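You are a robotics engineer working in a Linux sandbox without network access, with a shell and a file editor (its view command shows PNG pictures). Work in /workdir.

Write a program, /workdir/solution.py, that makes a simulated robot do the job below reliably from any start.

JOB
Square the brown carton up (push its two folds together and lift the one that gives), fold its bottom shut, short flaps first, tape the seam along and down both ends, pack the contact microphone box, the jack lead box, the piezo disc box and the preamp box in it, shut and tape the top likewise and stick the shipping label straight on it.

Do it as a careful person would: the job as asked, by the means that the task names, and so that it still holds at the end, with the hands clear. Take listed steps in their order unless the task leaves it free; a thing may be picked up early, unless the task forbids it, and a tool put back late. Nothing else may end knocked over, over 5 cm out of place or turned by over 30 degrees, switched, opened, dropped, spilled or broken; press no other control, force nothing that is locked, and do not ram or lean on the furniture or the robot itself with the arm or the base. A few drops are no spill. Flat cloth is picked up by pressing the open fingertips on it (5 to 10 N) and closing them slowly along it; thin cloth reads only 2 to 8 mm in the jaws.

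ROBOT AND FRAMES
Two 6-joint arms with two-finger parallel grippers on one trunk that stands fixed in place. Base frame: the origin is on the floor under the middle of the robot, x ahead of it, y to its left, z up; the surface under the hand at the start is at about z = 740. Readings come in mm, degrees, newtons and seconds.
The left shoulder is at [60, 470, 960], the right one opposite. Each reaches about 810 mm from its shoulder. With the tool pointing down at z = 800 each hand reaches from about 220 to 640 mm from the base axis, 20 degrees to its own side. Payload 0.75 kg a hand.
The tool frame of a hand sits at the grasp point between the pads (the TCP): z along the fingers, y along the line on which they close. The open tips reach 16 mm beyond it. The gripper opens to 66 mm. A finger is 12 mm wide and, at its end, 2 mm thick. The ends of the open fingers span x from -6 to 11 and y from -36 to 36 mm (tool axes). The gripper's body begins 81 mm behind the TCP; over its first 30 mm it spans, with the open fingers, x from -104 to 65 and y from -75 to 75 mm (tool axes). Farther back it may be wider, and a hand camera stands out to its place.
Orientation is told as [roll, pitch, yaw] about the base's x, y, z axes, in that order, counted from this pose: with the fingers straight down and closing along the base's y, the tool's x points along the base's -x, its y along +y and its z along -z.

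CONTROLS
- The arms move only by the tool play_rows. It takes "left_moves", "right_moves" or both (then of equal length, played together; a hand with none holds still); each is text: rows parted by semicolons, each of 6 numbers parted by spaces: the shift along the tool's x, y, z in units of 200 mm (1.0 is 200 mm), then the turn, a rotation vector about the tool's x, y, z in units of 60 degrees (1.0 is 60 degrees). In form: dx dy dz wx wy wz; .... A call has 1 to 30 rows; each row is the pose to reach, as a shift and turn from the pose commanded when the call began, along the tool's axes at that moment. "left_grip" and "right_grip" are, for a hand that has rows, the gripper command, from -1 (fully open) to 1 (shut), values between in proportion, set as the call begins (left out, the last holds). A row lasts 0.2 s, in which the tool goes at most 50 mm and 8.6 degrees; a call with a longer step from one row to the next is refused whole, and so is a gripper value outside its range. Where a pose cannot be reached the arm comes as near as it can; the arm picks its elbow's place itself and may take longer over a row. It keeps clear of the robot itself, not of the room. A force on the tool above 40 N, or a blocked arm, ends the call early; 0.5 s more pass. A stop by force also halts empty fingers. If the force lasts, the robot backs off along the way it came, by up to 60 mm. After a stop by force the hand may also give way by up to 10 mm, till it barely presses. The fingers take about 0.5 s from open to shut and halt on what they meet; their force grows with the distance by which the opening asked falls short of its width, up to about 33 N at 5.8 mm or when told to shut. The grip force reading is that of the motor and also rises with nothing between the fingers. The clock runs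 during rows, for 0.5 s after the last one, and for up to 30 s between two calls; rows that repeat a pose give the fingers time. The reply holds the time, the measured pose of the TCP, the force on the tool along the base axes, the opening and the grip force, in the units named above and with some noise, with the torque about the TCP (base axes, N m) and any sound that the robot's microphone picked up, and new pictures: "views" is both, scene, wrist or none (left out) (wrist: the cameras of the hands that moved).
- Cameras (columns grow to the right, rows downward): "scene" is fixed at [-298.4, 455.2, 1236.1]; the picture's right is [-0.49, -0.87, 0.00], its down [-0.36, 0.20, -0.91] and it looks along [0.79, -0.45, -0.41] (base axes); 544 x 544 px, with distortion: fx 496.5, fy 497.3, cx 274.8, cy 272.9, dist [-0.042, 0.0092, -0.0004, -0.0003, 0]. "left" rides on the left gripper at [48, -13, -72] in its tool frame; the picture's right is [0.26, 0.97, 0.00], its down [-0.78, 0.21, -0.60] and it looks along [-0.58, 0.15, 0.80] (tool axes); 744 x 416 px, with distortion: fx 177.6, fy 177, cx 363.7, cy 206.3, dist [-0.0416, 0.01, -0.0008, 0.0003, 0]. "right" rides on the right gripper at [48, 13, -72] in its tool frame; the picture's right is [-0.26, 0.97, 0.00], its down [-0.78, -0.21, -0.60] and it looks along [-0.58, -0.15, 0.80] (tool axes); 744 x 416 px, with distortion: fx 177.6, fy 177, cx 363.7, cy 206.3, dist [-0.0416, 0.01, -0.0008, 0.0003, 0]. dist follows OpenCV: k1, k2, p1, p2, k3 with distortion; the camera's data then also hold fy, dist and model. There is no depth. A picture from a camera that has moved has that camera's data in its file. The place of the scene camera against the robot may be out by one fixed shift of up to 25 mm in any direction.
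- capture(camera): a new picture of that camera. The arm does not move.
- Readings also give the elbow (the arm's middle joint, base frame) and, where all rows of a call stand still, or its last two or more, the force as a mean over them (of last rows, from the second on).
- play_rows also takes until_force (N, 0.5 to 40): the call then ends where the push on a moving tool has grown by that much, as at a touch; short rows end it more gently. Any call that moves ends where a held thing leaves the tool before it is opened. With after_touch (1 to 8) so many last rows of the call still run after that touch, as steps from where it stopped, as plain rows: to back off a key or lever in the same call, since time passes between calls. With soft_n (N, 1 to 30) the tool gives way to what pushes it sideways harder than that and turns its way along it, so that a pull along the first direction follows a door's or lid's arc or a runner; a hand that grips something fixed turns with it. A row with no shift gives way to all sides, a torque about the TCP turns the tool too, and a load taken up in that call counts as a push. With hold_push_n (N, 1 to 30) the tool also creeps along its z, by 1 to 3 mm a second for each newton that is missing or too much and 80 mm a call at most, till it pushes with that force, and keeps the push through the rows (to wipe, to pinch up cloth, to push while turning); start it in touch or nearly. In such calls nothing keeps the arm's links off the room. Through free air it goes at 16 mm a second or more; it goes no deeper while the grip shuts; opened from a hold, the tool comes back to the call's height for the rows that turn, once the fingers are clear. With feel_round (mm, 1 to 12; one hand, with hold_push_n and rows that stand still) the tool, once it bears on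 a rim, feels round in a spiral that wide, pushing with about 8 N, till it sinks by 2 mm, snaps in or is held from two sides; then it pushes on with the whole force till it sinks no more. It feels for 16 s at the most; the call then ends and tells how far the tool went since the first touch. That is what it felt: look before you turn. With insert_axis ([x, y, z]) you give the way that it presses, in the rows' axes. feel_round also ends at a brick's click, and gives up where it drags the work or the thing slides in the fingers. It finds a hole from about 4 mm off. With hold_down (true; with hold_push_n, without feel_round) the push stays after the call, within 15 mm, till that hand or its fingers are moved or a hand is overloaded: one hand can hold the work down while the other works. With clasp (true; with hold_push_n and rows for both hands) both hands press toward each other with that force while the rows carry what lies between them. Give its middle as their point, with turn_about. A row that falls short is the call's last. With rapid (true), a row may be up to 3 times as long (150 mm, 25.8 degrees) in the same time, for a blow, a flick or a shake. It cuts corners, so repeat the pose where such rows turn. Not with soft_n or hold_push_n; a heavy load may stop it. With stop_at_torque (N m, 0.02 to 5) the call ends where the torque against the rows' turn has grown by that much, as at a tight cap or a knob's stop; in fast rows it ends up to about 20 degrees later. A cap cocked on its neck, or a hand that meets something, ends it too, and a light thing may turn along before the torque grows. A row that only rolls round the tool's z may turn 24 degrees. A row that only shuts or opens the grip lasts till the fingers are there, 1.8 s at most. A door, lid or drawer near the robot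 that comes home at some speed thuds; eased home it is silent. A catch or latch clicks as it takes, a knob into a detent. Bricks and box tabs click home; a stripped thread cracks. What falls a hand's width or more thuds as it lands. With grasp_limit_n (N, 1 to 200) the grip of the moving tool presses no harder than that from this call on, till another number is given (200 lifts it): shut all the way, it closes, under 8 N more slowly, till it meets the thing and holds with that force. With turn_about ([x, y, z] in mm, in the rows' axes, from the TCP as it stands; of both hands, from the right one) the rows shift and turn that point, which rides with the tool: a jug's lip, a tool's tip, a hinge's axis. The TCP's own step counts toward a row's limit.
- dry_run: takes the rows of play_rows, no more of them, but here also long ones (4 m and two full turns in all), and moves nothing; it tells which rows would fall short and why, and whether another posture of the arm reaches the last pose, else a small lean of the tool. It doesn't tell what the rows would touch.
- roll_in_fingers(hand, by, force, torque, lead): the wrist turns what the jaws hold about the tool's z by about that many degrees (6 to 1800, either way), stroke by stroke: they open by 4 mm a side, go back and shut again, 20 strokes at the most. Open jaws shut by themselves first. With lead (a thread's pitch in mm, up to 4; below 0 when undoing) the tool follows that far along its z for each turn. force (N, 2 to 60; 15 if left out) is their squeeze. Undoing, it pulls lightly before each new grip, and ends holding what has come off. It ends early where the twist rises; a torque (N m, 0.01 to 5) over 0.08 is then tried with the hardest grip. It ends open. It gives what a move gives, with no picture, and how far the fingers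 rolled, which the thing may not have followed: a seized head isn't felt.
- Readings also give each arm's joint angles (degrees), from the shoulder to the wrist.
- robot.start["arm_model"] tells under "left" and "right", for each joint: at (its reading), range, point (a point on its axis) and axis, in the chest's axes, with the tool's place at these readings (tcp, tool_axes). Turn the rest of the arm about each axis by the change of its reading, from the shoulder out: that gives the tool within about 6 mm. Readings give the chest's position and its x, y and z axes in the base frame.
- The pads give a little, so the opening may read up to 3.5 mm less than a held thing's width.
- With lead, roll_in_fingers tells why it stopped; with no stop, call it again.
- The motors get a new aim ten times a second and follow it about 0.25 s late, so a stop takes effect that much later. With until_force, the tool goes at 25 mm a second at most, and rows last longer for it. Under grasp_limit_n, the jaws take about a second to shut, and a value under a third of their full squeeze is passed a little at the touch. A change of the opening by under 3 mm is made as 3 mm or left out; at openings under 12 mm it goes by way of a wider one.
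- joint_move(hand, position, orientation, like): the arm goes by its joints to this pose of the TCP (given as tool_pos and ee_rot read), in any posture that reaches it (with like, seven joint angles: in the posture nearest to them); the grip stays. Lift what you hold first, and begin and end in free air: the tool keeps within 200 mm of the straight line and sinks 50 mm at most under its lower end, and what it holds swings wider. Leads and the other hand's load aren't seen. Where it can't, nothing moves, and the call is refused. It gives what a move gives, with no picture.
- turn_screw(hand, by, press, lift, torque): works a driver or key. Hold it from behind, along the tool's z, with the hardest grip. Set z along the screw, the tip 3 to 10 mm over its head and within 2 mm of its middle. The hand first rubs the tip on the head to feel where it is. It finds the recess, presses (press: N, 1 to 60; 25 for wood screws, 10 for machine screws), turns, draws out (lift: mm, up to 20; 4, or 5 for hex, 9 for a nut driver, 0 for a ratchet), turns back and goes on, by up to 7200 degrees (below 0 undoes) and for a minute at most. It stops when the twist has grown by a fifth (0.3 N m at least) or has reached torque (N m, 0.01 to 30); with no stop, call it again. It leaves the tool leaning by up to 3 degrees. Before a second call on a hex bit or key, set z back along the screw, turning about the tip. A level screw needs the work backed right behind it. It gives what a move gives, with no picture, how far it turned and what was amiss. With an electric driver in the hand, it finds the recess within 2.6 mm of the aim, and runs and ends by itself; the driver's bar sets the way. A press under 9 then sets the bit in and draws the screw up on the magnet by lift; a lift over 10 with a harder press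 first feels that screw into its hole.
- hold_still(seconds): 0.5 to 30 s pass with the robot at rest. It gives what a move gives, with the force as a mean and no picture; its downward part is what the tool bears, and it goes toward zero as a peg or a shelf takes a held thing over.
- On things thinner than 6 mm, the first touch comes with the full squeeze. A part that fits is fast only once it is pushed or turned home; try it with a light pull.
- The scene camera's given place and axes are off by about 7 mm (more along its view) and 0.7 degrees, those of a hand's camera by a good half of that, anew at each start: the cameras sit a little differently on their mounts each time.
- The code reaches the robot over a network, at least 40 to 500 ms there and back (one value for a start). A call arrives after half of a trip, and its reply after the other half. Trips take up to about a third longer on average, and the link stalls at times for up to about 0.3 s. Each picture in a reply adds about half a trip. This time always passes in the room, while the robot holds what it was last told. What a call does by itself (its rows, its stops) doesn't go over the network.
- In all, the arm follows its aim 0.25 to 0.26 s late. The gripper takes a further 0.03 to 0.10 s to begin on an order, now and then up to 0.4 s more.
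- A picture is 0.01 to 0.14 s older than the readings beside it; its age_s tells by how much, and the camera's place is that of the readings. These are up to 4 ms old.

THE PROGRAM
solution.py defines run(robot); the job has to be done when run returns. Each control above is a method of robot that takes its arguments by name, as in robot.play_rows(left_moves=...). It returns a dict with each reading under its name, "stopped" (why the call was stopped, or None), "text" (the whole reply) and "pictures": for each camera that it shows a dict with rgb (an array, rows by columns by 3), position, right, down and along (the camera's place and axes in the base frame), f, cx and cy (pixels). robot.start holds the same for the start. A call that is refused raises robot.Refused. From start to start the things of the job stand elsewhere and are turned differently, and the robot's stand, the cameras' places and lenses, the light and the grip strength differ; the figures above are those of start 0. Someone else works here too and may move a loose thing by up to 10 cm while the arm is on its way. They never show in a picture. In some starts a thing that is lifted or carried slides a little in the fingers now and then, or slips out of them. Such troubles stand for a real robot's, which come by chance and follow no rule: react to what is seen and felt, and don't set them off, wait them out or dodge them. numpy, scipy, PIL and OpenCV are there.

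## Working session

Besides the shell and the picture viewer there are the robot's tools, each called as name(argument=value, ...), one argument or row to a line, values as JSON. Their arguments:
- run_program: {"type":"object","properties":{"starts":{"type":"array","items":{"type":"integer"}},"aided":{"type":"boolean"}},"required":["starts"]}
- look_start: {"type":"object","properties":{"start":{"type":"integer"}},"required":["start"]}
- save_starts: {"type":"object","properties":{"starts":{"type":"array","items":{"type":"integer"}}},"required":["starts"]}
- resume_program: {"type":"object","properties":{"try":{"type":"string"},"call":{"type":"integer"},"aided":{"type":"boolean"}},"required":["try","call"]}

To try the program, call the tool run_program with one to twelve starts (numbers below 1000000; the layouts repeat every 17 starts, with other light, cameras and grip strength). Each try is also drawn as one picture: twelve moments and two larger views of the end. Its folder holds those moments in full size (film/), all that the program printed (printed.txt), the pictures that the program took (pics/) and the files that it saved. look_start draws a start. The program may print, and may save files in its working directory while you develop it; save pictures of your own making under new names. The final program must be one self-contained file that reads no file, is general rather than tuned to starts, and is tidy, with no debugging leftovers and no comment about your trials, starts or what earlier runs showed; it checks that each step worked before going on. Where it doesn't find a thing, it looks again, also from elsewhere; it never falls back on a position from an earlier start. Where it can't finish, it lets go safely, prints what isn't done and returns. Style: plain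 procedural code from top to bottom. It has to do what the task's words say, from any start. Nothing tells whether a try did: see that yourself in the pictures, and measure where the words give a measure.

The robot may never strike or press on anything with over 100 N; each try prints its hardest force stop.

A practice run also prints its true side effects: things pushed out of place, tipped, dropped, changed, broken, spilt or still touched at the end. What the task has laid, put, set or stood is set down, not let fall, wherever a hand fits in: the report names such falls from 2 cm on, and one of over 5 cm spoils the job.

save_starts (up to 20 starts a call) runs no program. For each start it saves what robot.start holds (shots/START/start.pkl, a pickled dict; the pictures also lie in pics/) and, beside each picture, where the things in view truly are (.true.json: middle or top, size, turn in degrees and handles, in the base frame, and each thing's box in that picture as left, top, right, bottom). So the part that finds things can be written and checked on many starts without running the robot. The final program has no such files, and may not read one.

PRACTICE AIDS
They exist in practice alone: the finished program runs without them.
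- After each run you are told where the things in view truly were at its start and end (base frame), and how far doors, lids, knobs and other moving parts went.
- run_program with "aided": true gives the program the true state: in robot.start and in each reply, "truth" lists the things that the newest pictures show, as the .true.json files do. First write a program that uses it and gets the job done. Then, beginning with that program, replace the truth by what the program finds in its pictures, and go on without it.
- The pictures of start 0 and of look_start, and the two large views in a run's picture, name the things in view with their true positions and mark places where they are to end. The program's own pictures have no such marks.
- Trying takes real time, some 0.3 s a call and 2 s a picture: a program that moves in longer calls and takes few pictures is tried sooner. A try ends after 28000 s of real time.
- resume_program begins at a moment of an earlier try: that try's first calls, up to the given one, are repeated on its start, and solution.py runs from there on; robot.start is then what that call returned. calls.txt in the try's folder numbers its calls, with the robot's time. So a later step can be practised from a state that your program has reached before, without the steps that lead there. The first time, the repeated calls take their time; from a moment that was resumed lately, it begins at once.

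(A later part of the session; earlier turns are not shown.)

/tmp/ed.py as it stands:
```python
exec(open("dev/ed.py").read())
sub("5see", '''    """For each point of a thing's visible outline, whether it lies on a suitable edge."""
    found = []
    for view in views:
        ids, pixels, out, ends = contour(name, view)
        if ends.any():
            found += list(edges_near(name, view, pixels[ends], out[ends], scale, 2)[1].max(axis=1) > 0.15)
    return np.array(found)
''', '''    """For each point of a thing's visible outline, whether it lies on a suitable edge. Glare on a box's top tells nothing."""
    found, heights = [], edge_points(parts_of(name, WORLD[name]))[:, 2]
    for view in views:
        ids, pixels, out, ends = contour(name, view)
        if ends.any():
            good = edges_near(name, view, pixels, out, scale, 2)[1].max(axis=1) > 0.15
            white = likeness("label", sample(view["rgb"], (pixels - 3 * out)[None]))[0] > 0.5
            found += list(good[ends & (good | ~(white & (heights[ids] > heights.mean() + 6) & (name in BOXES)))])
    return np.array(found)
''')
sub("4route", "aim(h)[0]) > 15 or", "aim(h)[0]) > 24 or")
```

```bash
cd /workdir && cat src/92run* && cat mk.sh && cat dev/ed.py && cat src/dbg.py
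```

```text
# ---------------------------------------------------------------- the job

def prepare():
    calibrate()
    survey()


def open_up():
    """Open the flat carton and stand it on its lower flaps."""
    c = WORLD["carton"]
    for force in (19, 19, 22, 22, 24, 24):
        if c["theta"] < 12:
            spread_tube(force)
            save_state("spread")  #dbg
        if find("carton", LYING)["theta"] >= 12:
            lying = dict(c)
            stand_up()
            if c["tilt"] and look_for("carton", UPRIGHT):
                return
            c.update(lying)
    raise Failed("the carton does not open")


def square_up():
    c, beyond = WORLD["carton"], 141
    for _ in range(5):
        twist_square(beyond)
        if abs(find("carton", UPRIGHT)["theta"] - 90) <= 6:
            return
        if c["theta"] > 70:
            beyond = min(beyond + 90 - c["theta"], 152)
    raise Failed("the carton does not stay square")


def fold_short_flaps():
    gap = 19
    for _ in range(5):
        crease_short_flaps(PLACE, gap)
        c = find("carton", SHORT_FOLDED)
        least = min(c["upper1"], c["upper3"])
        if least > 91:
            return
        if least > 70:
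            gap = max(gap - (97 - least) / 3.5, 12)
    raise Failed("the short flaps do not stay down")


def with_gun(press):
    """Fetch the gun, tape the seam and lay the gun back. Tells whether the tape ran off in one piece."""
    whole = False
    for _ in range(7):
        try:
            if not take_gun():
                continue
            save_state("gun")  #dbg
            if not whole:
                try:
                    whole = tape_seam(press)
                except Dropped:
                    raise
                except Failed as error:
                    print(error)
                    log("  FAILED %s" % error)  #dbg
                    withdraw(["right"], 80 * EZ)
            save_state("taped")  #dbg
            lay_back("right")
            return whole
        except Dropped:
            log("  DROPPED gun")  #dbg
            release("right")
            grip(["right"], 54)
    raise Failed("the tape gun does not stay in the hand")


def is_shut():
    return min(WORLD["carton"]["upper0"], WORLD["carton"]["upper2"]) > 58


def in_place():
    """Whether the carton stands where the right arm can take the gun over it."""
    c = WORLD["carton"]
    return norm((c["x"] - PLACE[0], c["y"] - PLACE[1])) < 18 and -4 < c["phi"] - PLACE[2] < 8


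def shut_and_tape():
    c = WORLD["carton"]
    for press in (7.5, 7.5, 8, 8.5, 8.5, 9, 9.5):
        if not in_place() and min(c["upper0"], c["upper2"]) > -20:
            cradle((*PLACE[:2], PLACE[2] + 2), False)
            find("carton", UPRIGHT)
        whole = False
        if hold_long_flaps() if is_shut() else shut_long_flaps():
            save_state("shut")  #dbg
            whole = with_gun(press)
            withdraw(["left"], 80 * EZ)
        find("carton", LONG_FOLDED)
        if whole and is_shut() and tails_show():
            c.update(flaps("upper", 90, 92, 90, 92))
            return
    raise Failed("the seam is not taped")


def turn_upright():
    """Turn the carton onto its taped bottom and spread its long flaps."""
    c = WORLD["carton"]
    for _ in range(4):
        before = dict(c)
        cradle((380, -12, 82), True)
        if c["lower1"] and look_for("carton", UPRIGHT):
            break
        c.update(before)
        find("carton", SHUT)
    else:
        raise Failed("the carton is not turned over")
    save_state("flipped")  #dbg
    for _ in range(4):
        spread_long_flaps(PLACE)
        find("carton", LONG_FOLDED)
        if max(c["upper0"], c["upper2"]) < -30:
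            return
    raise Failed("the long flaps are in the way")


def pack():
    swing({"left": parked("left")})
    turn_to({"right": (middle_of("carton") + 40 * EZ, 330, 0, 45)})
    for name in BOXES:
        for _ in range(5):
            try:
                if pick_box(name) and put_box(name):
                    break
            except Dropped:
                log("  DROPPED %s" % name); show("", ["left"])  #dbg
                release("left")
                grip(["left"], 66)
        else:
            raise Failed("the %s is not packed" % name)
        save_state(name[:3])  #dbg
    find("carton", UPRIGHT)


def stick_label():
    find("carton", SHUT)
    swing({"left": parked("left")})
    for _ in range(3):
        on_feeder, turn = dict(WORLD["label"]), pick_label()
        if show_label(turn):
            break
        WORLD["label"] = on_feeder
        if not look_for("label", FLAT, ["right"]):
            del WORLD["label"]
            show_label(turn)
            break
        empty("right")
    else:
        raise Failed("the label does not come off its feeder")
    save_state("label")  #dbg
    lay_label()
    press_label()
    label = find("label", FLAT)
    if abs(wrap(label["phi"] - WORLD["carton"]["phi"], 180)) > 5:
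        raise Failed("the label is not straight")


def let_go():
    """Take the hands clear of the work, and lay back what they still hold."""
    withdraw(HANDS, 85 * EZ)
    for h in HANDS:
        if S["holding"][h]:
            lay_back(h)
    swing({h: parked(h) for h in HANDS})


JOB = (("finding the things", prepare), ("opening the carton", open_up), ("squaring it up", square_up),
       ("folding the bottom's short flaps", fold_short_flaps), ("shutting and taping the bottom", shut_and_tape),
       ("turning the carton over", turn_upright), ("packing the boxes", pack),
       ("folding the top's short flaps", fold_short_flaps), ("shutting and taping the top", shut_and_tape),
       ("sticking the label on", stick_label))


def run(robot):
    begin(robot)
    work(0)  #dbg


def work(first):  #dbg
    for i, (what, step) in enumerate(JOB):
        if i < first: continue  #dbg
        save_state("s%d" % i)  #dbg
        try:
            step()
        except (Failed, S["robot"].Refused) as error:
            log("FAILED in %s: %s" % (what, error))  #dbg
            print("Stopped, because %s. Not done: %s." % (error, "; ".join(what for what, step in JOB[i:])))
            break
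    else:
        print("The carton is packed, taped and labelled.")
    try:
        let_go()
    except (Failed, S["robot"].Refused) as error:
        print("The hands are not clear, because %s." % error)
#!/bin/bash
# dev build: ./mk.sh [extra dev files]; the numbered src files, dbg.py, then the extras
cd /workdir/src && cat [1-9]*.py dbg.py $(for f in "$@"; do echo ../dev/$f; done) > ../solution.py && python3 -m py_compile ../solution.py
def sub(path, a, b, n=1):
    path = "/workdir/src/" + path + ".py" if "/" not in path else path
    s = open(path).read(); assert s.count(a) >= 1, (path, a); assert n == 0 or s.count(a) == n, (path, a, s.count(a)); open(path, "w").write(s.replace(a, b))
# ---------------------------------------------------------------- dev only
import json, pickle, glob, os, time


def log(s):
    with open("log.txt", "a") as f:
        f.write(s + "\n" * bool(s))


def after_call(rows):
    rep = S["last"]
    extra = [l for l in rep["text"].split("\n") if not l.startswith(("time_s", "left_", "right_", "chest", "truth", "picture", "scene", "heard: rip", "heard: snap")) and "joints allow" not in l]
    extra = [l for l in extra if l and not l.startswith(("stops so far", "hardest press"))]
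    if extra:
        log("   !! %.1f " % rep["time_s"] + " / ".join(extra)[:130])


def show(tag="", hands=HANDS):
    r = S["last"]
    s = "%s t=%.1f" % (tag, r["time_s"])
    for h in hands:
        p = where(h)[0]
        s += " | %s %s off %s F %s w %.1f" % (h[0], np.round(p).astype(int).tolist(), np.round(p - aim(h)[0]).astype(int).tolist(), np.round(r[h + "_ft_force"]).astype(int).tolist(), r[h + "_grip_width"])
    log(s.replace(", ", ","))


def keep_shot(camera, r):
    S.setdefault("shots", []).append(dict(cam=camera, pic=r["pictures"][camera], motors={h: motors(h) for h in HANDS}, width={h: opening(h) for h in HANDS}, truth=r.get("truth"), t=S["last"]["time_s"], world={k: dict(v) for k, v in WORLD.items()}))


def overlay(view, names, zoom=1):
    im = np.clip(view["rgb"], 0, 255)
    im = np.where((view["free"] < 300)[..., None], 0.6 * im + V(60, 0, 60), im).astype(np.uint8)
    im = cv2.resize(im, None, fx=zoom, fy=zoom, interpolation=cv2.INTER_CUBIC)
    for name in names:
        ids, pixels, out, ends = contour(name, view)
        if len(ids):
            good = edges_near(name, view, pixels, out, 1, 2)[1].max(axis=1) > 0.15
            for p, e, g in zip(pixels, ends, good):
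                cv2.circle(im, tuple(int(round(v)) for v in ((p + 0.5) * zoom - 0.5) * 16), 14 + 6 * zoom, ((0, 255, 0) if g else (255, 0, 0)) if e else ((0, 255, 255) if g else (0, 0, 255)), -1, cv2.LINE_AA, 4)
    return im


def sheet(images, cols, path):
    h, w = max(i.shape[0] for i in images), max(i.shape[1] for i in images)
    M = np.zeros((h * -(-len(images) // cols), w * min(cols, len(images)), 3), np.uint8)
    for k, im in enumerate(images):
        M[h * (k // cols):h * (k // cols) + im.shape[0], w * (k % cols):w * (k % cols) + im.shape[1]] = im
    cv2.imwrite(path, M[..., ::-1])


TRUE_NAMES = {"gun": "red tape gun", "label": "shipping label"}


def true_carton(T):
    W = {k.replace("brown carton", "").strip(): v for k, v in T.items() if k.startswith("brown carton")}
    s = ""
    for a, b in (("", "back wall"), ("left wall", "right wall")):
        if a in W and b in W:
            s = "%s" % np.round((V(*W[a]["centre"]) + W[b]["centre"]) / 2).astype(int).tolist()
    if "" in W: s += " yaw %.0f tilt %.0f" % (W[""]["yaw"], W[""]["tilt"])
    if "left wall" in W and "right wall" in W: s += " phi %.0f" % bearing(V(*W["left wall"]["centre"]) - W["right wall"]["centre"])
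    th = [W[k]["now"] for k in ("left wall", "right wall") if k in W]
    s += " th %s" % ("%.0f" % th[0] if th else "?")
    for end in ("bottom", "top"):
        s += " %s " % end[0] + "/".join("%.0f" % W[k]["now"] if k in W else "?" for k in ("%s %s flap" % (side, end) for side in ("back", "left", "front", "right")))
    return s.replace(", ", ",")


def truth_now(n):
    return {t["name"]: t for shot in S.get("shots", [])[-n:] for t in shot["truth"] or []}


def report(name, views, share, tries):
    T, t = truth_now(len(views)), WORLD[name]
    s = "  see#%d %s %.2f%s [%.0f,%.0f,%.0f] phi %.0f" % (len(S["shots"]), name[:6], share, "*" * (tries > 1), t["x"], t["y"], t["z"], t["phi"])
    if name == "carton":
        s += " th %.0f " % t["theta"] + "/".join("%.0f" % t["upper%d" % i] for i in range(4)) + " || " + true_carton(T)
    elif TRUE_NAMES.get(name, name) in T:
        tr = T[TRUE_NAMES.get(name, name)]
        p, R = pose_of(t)
        s += " tilt %.0f || err %s yaw %.0f tilt %s" % (np.degrees(np.arccos(R[2, 2])), np.round(p + R @ V(45, 17.5, 0) * (name == "gun") - tr["centre"]).astype(int).tolist(), wrap(t["phi"] - tr["yaw"] - 90 * (name != "gun"), 180), tr["tilt"])
    log(s)
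    if name == "carton" or share < 0.7 or S.get("draw"):
        sheet([overlay(v, [name]) for v in views[-3:]], 3, "see_%03d_%s.jpg" % (len(S["shots"]), name[:3]))


def true_roller(tag, top, u, cam="scene"):
    r = S["robot"].capture(camera=cam); T = {t["name"]: t for t in r.get("truth") or []}
    p, R = where("right"); C = np.column_stack([u, np.cross(u, EZ), EZ])
    s = "  %s read %s F %s w %.1f" % (tag, (C.T @ (p + R @ S["contact"]["right"] - top)).round().astype(int).tolist(), (C.T @ S["last"]["right_ft_force"]).round().astype(int).tolist(), opening("right"))
    if "red tape gun" in T:
        g, hd = V(*T["red tape gun"]["centre"]), V(*T["red tape gun"]["handles"][0])
        a = unit(g - hd); z = R @ S["grasp"]["right"][1][:, 2]; z = unit(z - a * (z @ a)); x = spin(-9.94 * z) @ a
        s += " true %s lean %.0f tip %.0f" % ((C.T @ (g + 141.5 * x - 50.5 * np.cross(z, x) - top)).round().astype(int).tolist(), np.degrees(np.arctan2(-x @ u, -x[2])), np.degrees(np.arcsin(z[2])))
    for k, o in (("brown carton left wall", 106.75 * u), ("brown carton", -76.75 * C[:, 1])):
        if k in T: s += " c %s" % (C.T @ (T[k]["centre"] - o - top))[:2].round().astype(int).tolist(); break
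    s += " L%s" % (C.T @ lag("left")).round().astype(int).tolist()
    log(s.replace(", ", ",") + " " + S["heard"].replace("heard: ", "").replace("rip, ", "r").replace("rip", "r")[S.get("told", 0):]); S["told"] = len(S["heard"].replace("heard: ", "").replace("rip, ", "r").replace("rip", "r"))


def save_state(tag):
    state = {k: v for k, v in S.items() if k not in ("robot", "shots", "last")}; state["saved"] = S["last"]["time_s"]
    while os.path.exists("state_%s.pkl" % tag): tag += "+"
    pickle.dump((state, WORLD), open("state_%s.pkl" % tag, "wb"))
    log("== %s t=%.1f" % (tag, S["last"]["time_s"]))


def load_state(robot, run, tag):
    state, world = pickle.load(open("/workdir/runs/%s/state_%s.pkl" % (run, tag), "rb"))
    S.update(state, robot=robot, last=robot.start, shots=[])
    assert abs(state.get("saved", robot.start["time_s"]) - robot.start["time_s"]) < 0.25, state["saved"]
    WORLD.update(world); S.setdefault("grasp", {}); WORLD["carton"].setdefault("sway", 0)
    if int(run[:3]) <= 60: S["props"][0] = (LEAFLET, S["props"][0][1] - 335 * EX, np.eye(3))
    if int(run[:3]) <= 60: WORLD["gun"].update(zip("xy", pose_of(WORLD["gun"])[0] - pose_of(WORLD["gun"])[1] @ V(80.5, 24.8, 0)))


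def dump_shots():
    shots = S.get("shots", [])
    for shot in shots:
        if shot["pic"] is not None and shot["pic"]["rgb"].ndim == 3:
            shot["pic"] = dict(shot["pic"], rgb=cv2.imencode(".png", shot["pic"]["rgb"])[1].ravel())
    pickle.dump(shots, open("shots.pkl", "wb"))


def guarded(job):
    import traceback
    try:
        job()
    except Exception:
        log(" | ".join(l.strip() for l in traceback.format_exc().splitlines()[-12:] if "~~" not in l and "^^" not in l and "File" not in l)[-400:])
    dump_shots()




def why(paths, width, *but):
    names = ["table", "slab", "baseL", "baseR"] + ["prop%d" % i for i in range(len(S["props"]))] + ["wall"]
    names += ["%s%d" % (n[:6], i) for n in WORLD if n not in but for i in range(len(parts_of(n, WORLD[n])))]
    solids, out = planes(FIXTURES + things_about(*but)), []
    for h, path in paths.items():
        plan = trace(h, path)
        if not plan:
            out.append("%s unreachable" % h); continue
        g, k, b = min((gaps(balls(h, q, width)[i:i + 1], solids).min(), k, i) for k, q in enumerate(plan) for i in range(2 * len(FINGER_BALLS), len(balls(h, q, width))))
        ball = balls(h, plan[k], width)[b:b + 1]
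        out.append("%s %.0f %s step %d/%d ball %d at %s" % (h[0], g, names[gaps(ball, solids).argmin()], k, len(plan), b - 2 * len(FINGER_BALLS), ball[0, :3].round().astype(int).tolist()))
    log("  room " + " | ".join(out))


def peek(tag, cams=("scene", "right")):
    views = [snap(c) for c in cams]
    show(tag); log("     " + true_carton(truth_now(len(cams))))
    S.setdefault("peeks", []).append(np.hstack([cv2.resize(np.clip(v["rgb"], 0, 255).astype(np.uint8)[(slice(150, 400), slice(100, 400)) if v["camera"] == "scene" else (slice(0, 416), slice(122, 622))], (360, 300)) for v in views]))
    cv2.putText(S["peeks"][-1], tag, (3, 14), 0, 0.5, (255, 255, 0), 1)
    sheet(S["peeks"][-12:], 4 // len(cams), "peek.jpg")


def ends_peek():
    top, u, v = carton_top()
    turn_to({"right": (top - 108 * u - 40 * EZ, 200, 75, 35), "left": (top + 108 * u - 40 * EZ, 200, 0, 40)})
    ends_draw({h: snap(h) for h in HANDS})


def ends_draw(views):
    top, u, v = carton_top()
    ims = []
    for h, s in (("right", -1), ("left", 1)):
        view = views[h]
        a, z = np.meshgrid(np.arange(-90, 90, 0.5), np.arange(10, -110, -0.5))
        ims.append(np.clip(sample(view["rgb"], project(view, top + s * 108.5 * u + a[..., None] * v * -s + z[..., None] * EZ)) * 1.3, 0, 255).astype(np.uint8))
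        a, b = np.meshgrid(np.arange(-125, 125, 0.7), np.arange(84, -84, -0.7))
        ims.append(np.clip(sample(view["rgb"], project(view, top + 2 * EZ - a[..., None] * u + b[..., None] * v)), 0, 255).astype(np.uint8))
    S.setdefault("ends", []).extend(ims)
    sheet(S["ends"], 4, "ends.jpg")


def true_label():
    T = {t["name"]: t for c in ("scene", "left") for t in S["robot"].capture(camera=c).get("truth") or []}
    if "shipping label" in T and "brown carton left wall" in T:
        t = T["shipping label"]; top, u, v = carton_top()
        u = heading(wrap(T["brown carton"]["yaw"] - bearing(u), 180) + bearing(u)) if "brown carton" in T else u
        d = V(*t["centre"]) - T["brown carton left wall"]["centre"] + 106.75 * u
        log("   label along %.0f across %.0f yaw %.0f tilt %s z %s" % (d @ u, d @ np.cross(u, EZ), wrap(t["yaw"] + 90 - bearing(u), 180), t["tilt"], t["foot_top_z"]))


def load_any(robot):
    best = None
    S["last"] = robot.start
    for f in sorted(glob.glob("/workdir/runs/*/state_*.pkl"))[::-1]:
        if int(f.split("/")[3][:3]) < 75: continue
        state, world = pickle.load(open(f, "rb"))
        d = abs(state["saved"] - robot.start["time_s"]) + sum(np.abs(state["q"][h] - state["offset"][h] - motors(h)).sum() for h in HANDS) / 100
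        if best is None or d < best[0] - 1e-9: best = (d, f, state, world)
    S.update(best[2], robot=robot, last=robot.start, shots=[]); WORLD.update(best[3])
    upgrade(WORLD["carton"])
    if "origin" not in best[2]: S["origin"], S["holding"] = {}, {h: None for h in HANDS}
    S["origin"] = {k: v for k, v in S["origin"].items() if isinstance(v[0][0], tuple)}
    S["origin"] = {k: (v[0], v[1] if np.ndim(v[1]) else V(*v[0][0][0][:2] - V(4, 0), v[1])) for k, v in S["origin"].items()}
    log("loaded %s %.2f" % (best[1][14:], best[0]))
    return best[1].split("state_")[1][:-4]


def upgrade(c):
    if "lower" in c: c.update(flaps("lower", *(c["lower"] + c.get("sway", 0) * V(1, 0, -1, 0)))); del c["lower"]
    return c
```

```bash
cd /workdir && cat src/1base.py src/2arm.py
```

```text
"""Square up, tape, pack, shut and label the brown carton with two arms.

Lengths are in mm, angles in degrees and forces in N, in the robot's base frame. A pose is (position, axes).
"""
import re

import cv2
import numpy as np
from scipy.spatial import ConvexHull
from scipy.spatial.transform import Rotation, Slerp

HANDS = ("left", "right")
SIDE = {"left": 1.0, "right": -1.0}
TABLE = 740.0
S = {}
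WORLD = {}


class Failed(Exception):
    """A step did not work."""


class Dropped(Failed):
    """A thing has slipped out of the hand."""


# ---------------------------------------------------------------- geometry

def V(*a):
    return np.array(a, float)


EX, EY, EZ = np.eye(3)
ZERO = np.zeros(3)


def sind(a):
    return np.sin(np.radians(a))


def cosd(a):
    return np.cos(np.radians(a))


def norm(v):
    return float(np.linalg.norm(v))


def unit(v):
    return v / norm(v)


def wrap(a, period=360):
    return (a + period / 2) % period - period / 2


def heading(a):
    return V(cosd(a), sind(a), 0)


def bearing(v):
    return np.degrees(np.arctan2(v[1], v[0]))


def level(p, z=0.0):
    return V(p[0], p[1], z)


def spin(vector):
    return Rotation.from_rotvec(vector, degrees=True).as_matrix()


def about_z(a):
    c, s = cosd(a), sind(a)
    return np.array([[c, -s, 0], [s, c, 0], [0, 0, 1]])


def about_y(a):
    c, s = cosd(a), sind(a)
    return np.array([[c, 0, s], [0, 1, 0], [-s, 0, c]])


def frame(z, x_hint):
    z = unit(z)
    x = unit(x_hint - z * (x_hint @ z))
    return np.column_stack([x, np.cross(z, x), z])


def angle_between(A, B):
    return np.degrees(np.arccos(np.clip((np.trace(A.T @ B) - 1) / 2, -1, 1)))


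def shifted(pose, by):
    return pose[0] + by, pose[1]


def tip(p, R):
    """The tool pose that puts the fingertips at p."""
    return p - 16 * R[:, 2], R


def between(keys, n):
    """n even steps from each row of keys to the next."""
    keys = np.array(keys, float)
    return [a + (b - a) * t for a, b in zip(keys, keys[1:]) for t in np.arange(1, n + 1) / n]


def steps(a, b, mm, deg):
    return max(1, int(np.ceil(max(norm(b[0] - a[0]) / mm, angle_between(a[1], b[1]) / deg))))


def line(a, b, shares):
    turns = Slerp([0, 1], Rotation.from_matrix([a[1], b[1]]))(shares).as_matrix()
    return [(a[0] + (b[0] - a[0]) * t, R) for t, R in zip(shares, turns)]


def evenly(n):
    return np.arange(1, n + 1) / n


def eased(n):
    """Shares of a way of n steps, with a gentle start and end."""
    speeds = np.r_[0.4, np.ones(max(n - 1, 1)), 0.5, 0.2]
    return np.minimum(np.cumsum(speeds) / speeds.sum(), 1)


# ---------------------------------------------------------------- the arms

UPPER, FORE, HAND, BEND = 305.9, 300.0, 199.8, 11.31
LIMITS = np.array([[-170, 170], [-100, 68], [18, 174], [-170, 170], [-101, 122], [-169, 169]])
FRICTION = V(0.15, 0.34, 0.35, 0.17, 0.08, 0.18)
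FRICTION_PER_NM = V(0, 0.06, 0, 0, 0.65, 0)
SAG_PER_NM = V(0, 0.168, 0.11, 0.62, 0.3, 0)
STIFFNESS = V(1.25, 4.0, 3.4, 1.3, 1.0, 0.3)
DOWNWARD = np.diag([-1.0, 1.0, -1.0])


def shoulder(h):
    return V(60, 470 * SIDE[h], 960)


def chain(h, q):
    """Elbow, wrist, TCP and tool axes for six joint angles."""
    s = -SIDE[h]
    A = about_z(s * q[0])
    elbow = shoulder(h) + UPPER * A @ V(sind(q[1] + BEND), 0, cosd(q[1] + BEND))
    B = A @ about_y(q[1] + q[2])
    wrist = elbow + FORE * B[:, 2]
    R = B @ about_z(s * q[3]) @ about_y(q[4]) @ about_z(s * q[5])
    return elbow, wrist, wrist + HAND * R[:, 2], R


def fk(h, q):
    return chain(h, q)[2:]


def allowed(h, q):
    motors = q - S["offset"][h]
    return bool(np.all(motors > LIMITS[:, 0]) and np.all(motors < LIMITS[:, 1]))


def branches(h, pose):
    """The joint angles for a pose with the wrist bent either way; none if it is out of reach."""
    p, R = pose
    w, s = p - HAND * R[:, 2] - shoulder(h), -SIDE[h]
    c = (w @ w - UPPER ** 2 - FORE ** 2) / (2 * UPPER * FORE)
    if abs(c) > 1:
        return []
    e = np.degrees(np.arccos(c))
    a = bearing((w[2], norm(w[:2]))) - bearing((UPPER + FORE * c, FORE * sind(e)))
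    M = (about_z(bearing(w)) @ about_y(a + e)).T @ R
    q = V(s * bearing(w), a - BEND, e + BEND, s * bearing(M[:, 2]),
          np.degrees(np.arccos(np.clip(M[2, 2], -1, 1))), s * bearing((-M[2, 0], M[2, 1])))
    return [q, wrap(q * V(1, 1, 1, 1, -1, 1) + V(0, 0, 0, 180, 0, 180))]


def ik(h, pose, near):
    """The allowed joint angles for a pose that lie next to `near`, or None."""
    q = min((near + wrap(b - near) for b in branches(h, pose)), key=lambda b: np.abs(b - near).sum(), default=None)
    return q if q is not None and allowed(h, q) else None


def follow(h, path, q):
    """Joint angles along a path of poses, from q on; None if the arm cannot follow it."""
    plan = []
    for pose in path:
        q = ik(h, pose, q)
        if q is None:
            return None
        plan.append(q)
    return plan


def trace(h, poses):
    """Joint angles along straight moves through the poses, in the handiest posture that serves them all, or None."""
    path = poses[:1] + [pose for a, b in zip(poses, poses[1:]) for pose in line(a, b, evenly(steps(a, b, 25, 8)))]
    plans = filter(None, [follow(h, path, q) for q in branches(h, poses[0])])
    return min(plans, key=lambda plan: np.abs(plan[0] - S["q"][h]).sum() + 2 * abs(plan[0][3]), default=None)


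def slack(h, poses):
    """How far the joints keep from their limits, and the wrist from being straight, along the poses."""
    plan = np.array(trace(h, poses) or [np.full(6, 999)])
    return min((plan - S["offset"][h] - LIMITS[:, 0]).min(), (LIMITS[:, 1] - plan + S["offset"][h]).min(), np.abs(plan[:, 4]).min())


def posture(h, poses):
    return (trace(h, poses) or [None])[0]


def lead(h, q):
    """By how much the command has to run ahead of the soft joints, for friction, weight, load and push."""
    def work(angles):
        elbow, wrist, p, R = chain(h, angles)
        weight = 9.1 * elbow[2] + 11 * wrist[2] + 7.4 * R[2] @ V(-12, 0, 85)
        load, middle = S["load"][h]
        return V(weight, load * (p + R @ middle)[2] + S["push"][h] @ (p + R @ S["contact"][h]))

    own, outer = (np.array([work(q + d) for d in np.eye(6) * 0.01]) - work(q)).T / 1000 / np.radians(0.01)
    friction = FRICTION + FRICTION_PER_NM * np.abs(own)
    return friction * S["way"][h] + SAG_PER_NM * own + outer / STIFFNESS + S["trim"][h]


def motors(h):
    return np.array(S["last"][h + "_joint angles"], float)[[0, 1, 3, 4, 5, 6]]


def reading(h):
    turns = Rotation.from_euler("xyz", S["last"][h + "_ee_rot"], degrees=True)
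    return np.array(S["last"][h + "_tool_pos"], float), turns.as_matrix() @ DOWNWARD


def where(h):
    """The tool's pose, corrected by the calibrated joint offsets."""
    return fk(h, motors(h) + S["offset"][h])


def aim(h):
    return fk(h, S["q"][h])


def opening(h):
    return S["last"][h + "_grip_width"]


def resync(h):
    """Take the measured pose as the commanded one, as the robot does after a stop."""
    S["command"][h], S["q"][h] = reading(h), motors(h) + S["offset"][h]
    S["way"][h], S["trim"][h], S["push"][h] = np.zeros(6), np.zeros(6), ZERO
    S["anchored"][h] = False


def anchor(h):
    """In free air: command the pose outright, so that the relative rows start from a known one."""
    resync(h)
    try:
        S["last"] = S["robot"].joint_move(hand=h, position=list(S["last"][h + "_tool_pos"]),
                                          orientation=list(S["last"][h + "_ee_rot"]),
                                          like=list(S["last"][h + "_joint angles"]))
        S["anchored"][h] = True
    except S["robot"].Refused:
        pass


def begin(robot):
    S.clear()
    WORLD.clear()
    S.update(robot=robot, last=robot.start, heard="", command={}, q={}, way={}, trim={}, push={}, anchored={},
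             seat={}, cast={}, props=[], contact={}, load={}, holding={}, held={}, grasp={}, origin={},
             offset={h: np.zeros(6) for h in HANDS}, mount={c: np.zeros(6) for c in HANDS + ("scene",)})
    for h in HANDS:
        empty(h)
        resync(h)


def drive(plans, grips=None, push=None, pace=48, **options):
    """Play plans of joint angles (equal in length), with friction, load and the pushes wanted at each step fed forward.

    A stretched arm goes slowly, since its friction then reads as a great force. Tells whether the plans ran to their end.
    """
    poses, parts = {h: [S["command"][h]] for h in plans}, 1
    for h, plan in plans.items():
        angles = np.array([S["q"][h], *plan])
        for q, forces in zip(plan, push or [S["push"]] * len(plan)):
            S["way"][h] = np.clip(S["way"][h] + (q - S["q"][h]) / 0.15, -1, 1)
            S["q"][h], S["push"][h] = q, forces[h]
            poses[h].append(fk(h, q - S["offset"][h] + lead(h, q)))
        slow = np.abs(np.diff(angles[:, 1:3], axis=0)).max(axis=1) / np.interp(angles[1:, 2], (52, 100), (1, 8.1))
        parts = np.maximum(parts, np.maximum(np.ceil(slow), [steps(a, b, pace, 8.3) for a, b in zip(poses[h], poses[h][1:])])).astype(int)
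    rows = {h: [row for a, b, n in zip(path, path[1:], parts) for row in line(a, b, evenly(n))]
            for h, path in poses.items()}
    options.update({h + "_grip": float(np.clip(1 - width / 33, -1, 1)) for h, width in (grips or {}).items()})
    return send(rows, options)


def send(rows, options):
    """Send the commanded poses in calls of up to 30 rows, and go on where a flap's sliding off a pad has ended a call."""
    count = len(next(iter(rows.values())))
    for part in np.array_split(np.arange(count), np.ceil(count / 30)):
        for h in rows:
            p0, R0 = S["command"][h]
            moves = [np.r_[R0.T @ (p - p0) / 200, Rotation.from_matrix(R0.T @ R).as_rotvec(degrees=True) / 60]
                     for p, R in rows[h][part[0]:part[-1] + 1]]
            options[h + "_moves"] = ";".join(" ".join("%.5f" % v for v in move) for move in moves)
            S["command"][h] = rows[h][part[-1]]
        reply = S["last"] = S["robot"].play_rows(**options)
        S["heard"] += " ".join(text for text in reply["text"].splitlines() if text.startswith("heard"))
        after_call(rows)  #dbg
        slid = re.search(r"row (\d+) \((\w+) hand\): the held thing left", reply["text"])
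        if slid and not S["holding"][slid[2]]:
            at = part[int(slid[1]) - 1]
            S["command"].update({h: reading(h) for h in rows})
            n = max(steps(reading(h), rows[h][at], 15, 4) for h in rows)
            return send({h: line(reading(h), rows[h][at], evenly(n)) + rows[h][at + 1:] for h in rows}, options)
        if slid or reply["stopped"] or re.search("measured one|out of reach", reply["text"]):
            for h in rows:
                resync(h)
            if slid:
                raise Dropped("the %s has slipped out of the hand" % S["holding"][slid[2]])
            return False
    return True


def play(paths, grips=None, **options):
    """Run paths of tool poses, equal in length."""
    plans = {h: follow(h, path, S["q"][h]) for h, path in paths.items()}
    for h, plan in plans.items():
        if plan is None:
            raise Failed("the %s arm cannot reach %s" % (h, np.round(paths[h][-1][0])))
    return drive(plans, grips, pace=30, **options)


def go(goals, mm=20, grips=None, **options):
    """Straight moves of one or both hands, by about so many mm a row."""
    shares = eased(max(steps(aim(h), goal, mm, 6) for h, goal in goals.items()))
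    return play({h: line(aim(h), goal, shares) for h, goal in goals.items()}, grips, **options)


def stay(hands, rows=3, grips=None, **options):
    return drive({h: [S["q"][h]] * rows for h in hands}, grips, **options)


def grip(hands, width, rows=3, **options):
    return stay(hands, rows, {h: width for h in hands}, **options)


def settle(hands, within=1.5):
    """In free air: trim the commands till the tools stand where they were aimed."""
    for _ in range(3):
        off = [h for h in hands if norm(where(h)[0] - aim(h)[0]) > within]
        if not off:
            break
        for h in off:
            error = np.clip(S["q"][h] - S["offset"][h] - motors(h), -2, 2)
            S["trim"][h] = S["trim"][h] + 0.8 * error
            S["way"][h] = np.where(error * S["way"][h] < -0.15, 0, S["way"][h])
        stay(off, 2)


def correct(h, normal):
    """In contact: trim the command by the error that is left, but for its part along the normal."""
    p, R = aim(h)
    q = ik(h, (p - normal * (normal @ lag(h)), R), S["q"][h])
    if q is not None:
        S["trim"][h] = S["trim"][h] + 0.7 * np.clip(q - S["offset"][h] - motors(h), -3, 3)


def relax(h):
    """Keep the hand's push, but aim it where it stands, so that it drags nothing aside."""
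    q = ik(h, shifted(aim(h), -level(lag(h))), S["q"][h])
    S["q"][h], S["way"][h], S["trim"][h] = S["q"][h] if q is None else q, np.zeros(6), np.zeros(6)
    stay([h])


def touch_point(h):
    """Where the fingertips are, or the working end of what they hold."""
    p, R = where(h)
    return p + R @ S["contact"][h]


def lag(h):
    """The way from there to where they were aimed."""
    p, R = aim(h)
    return p + R @ S["contact"][h] - touch_point(h)
```

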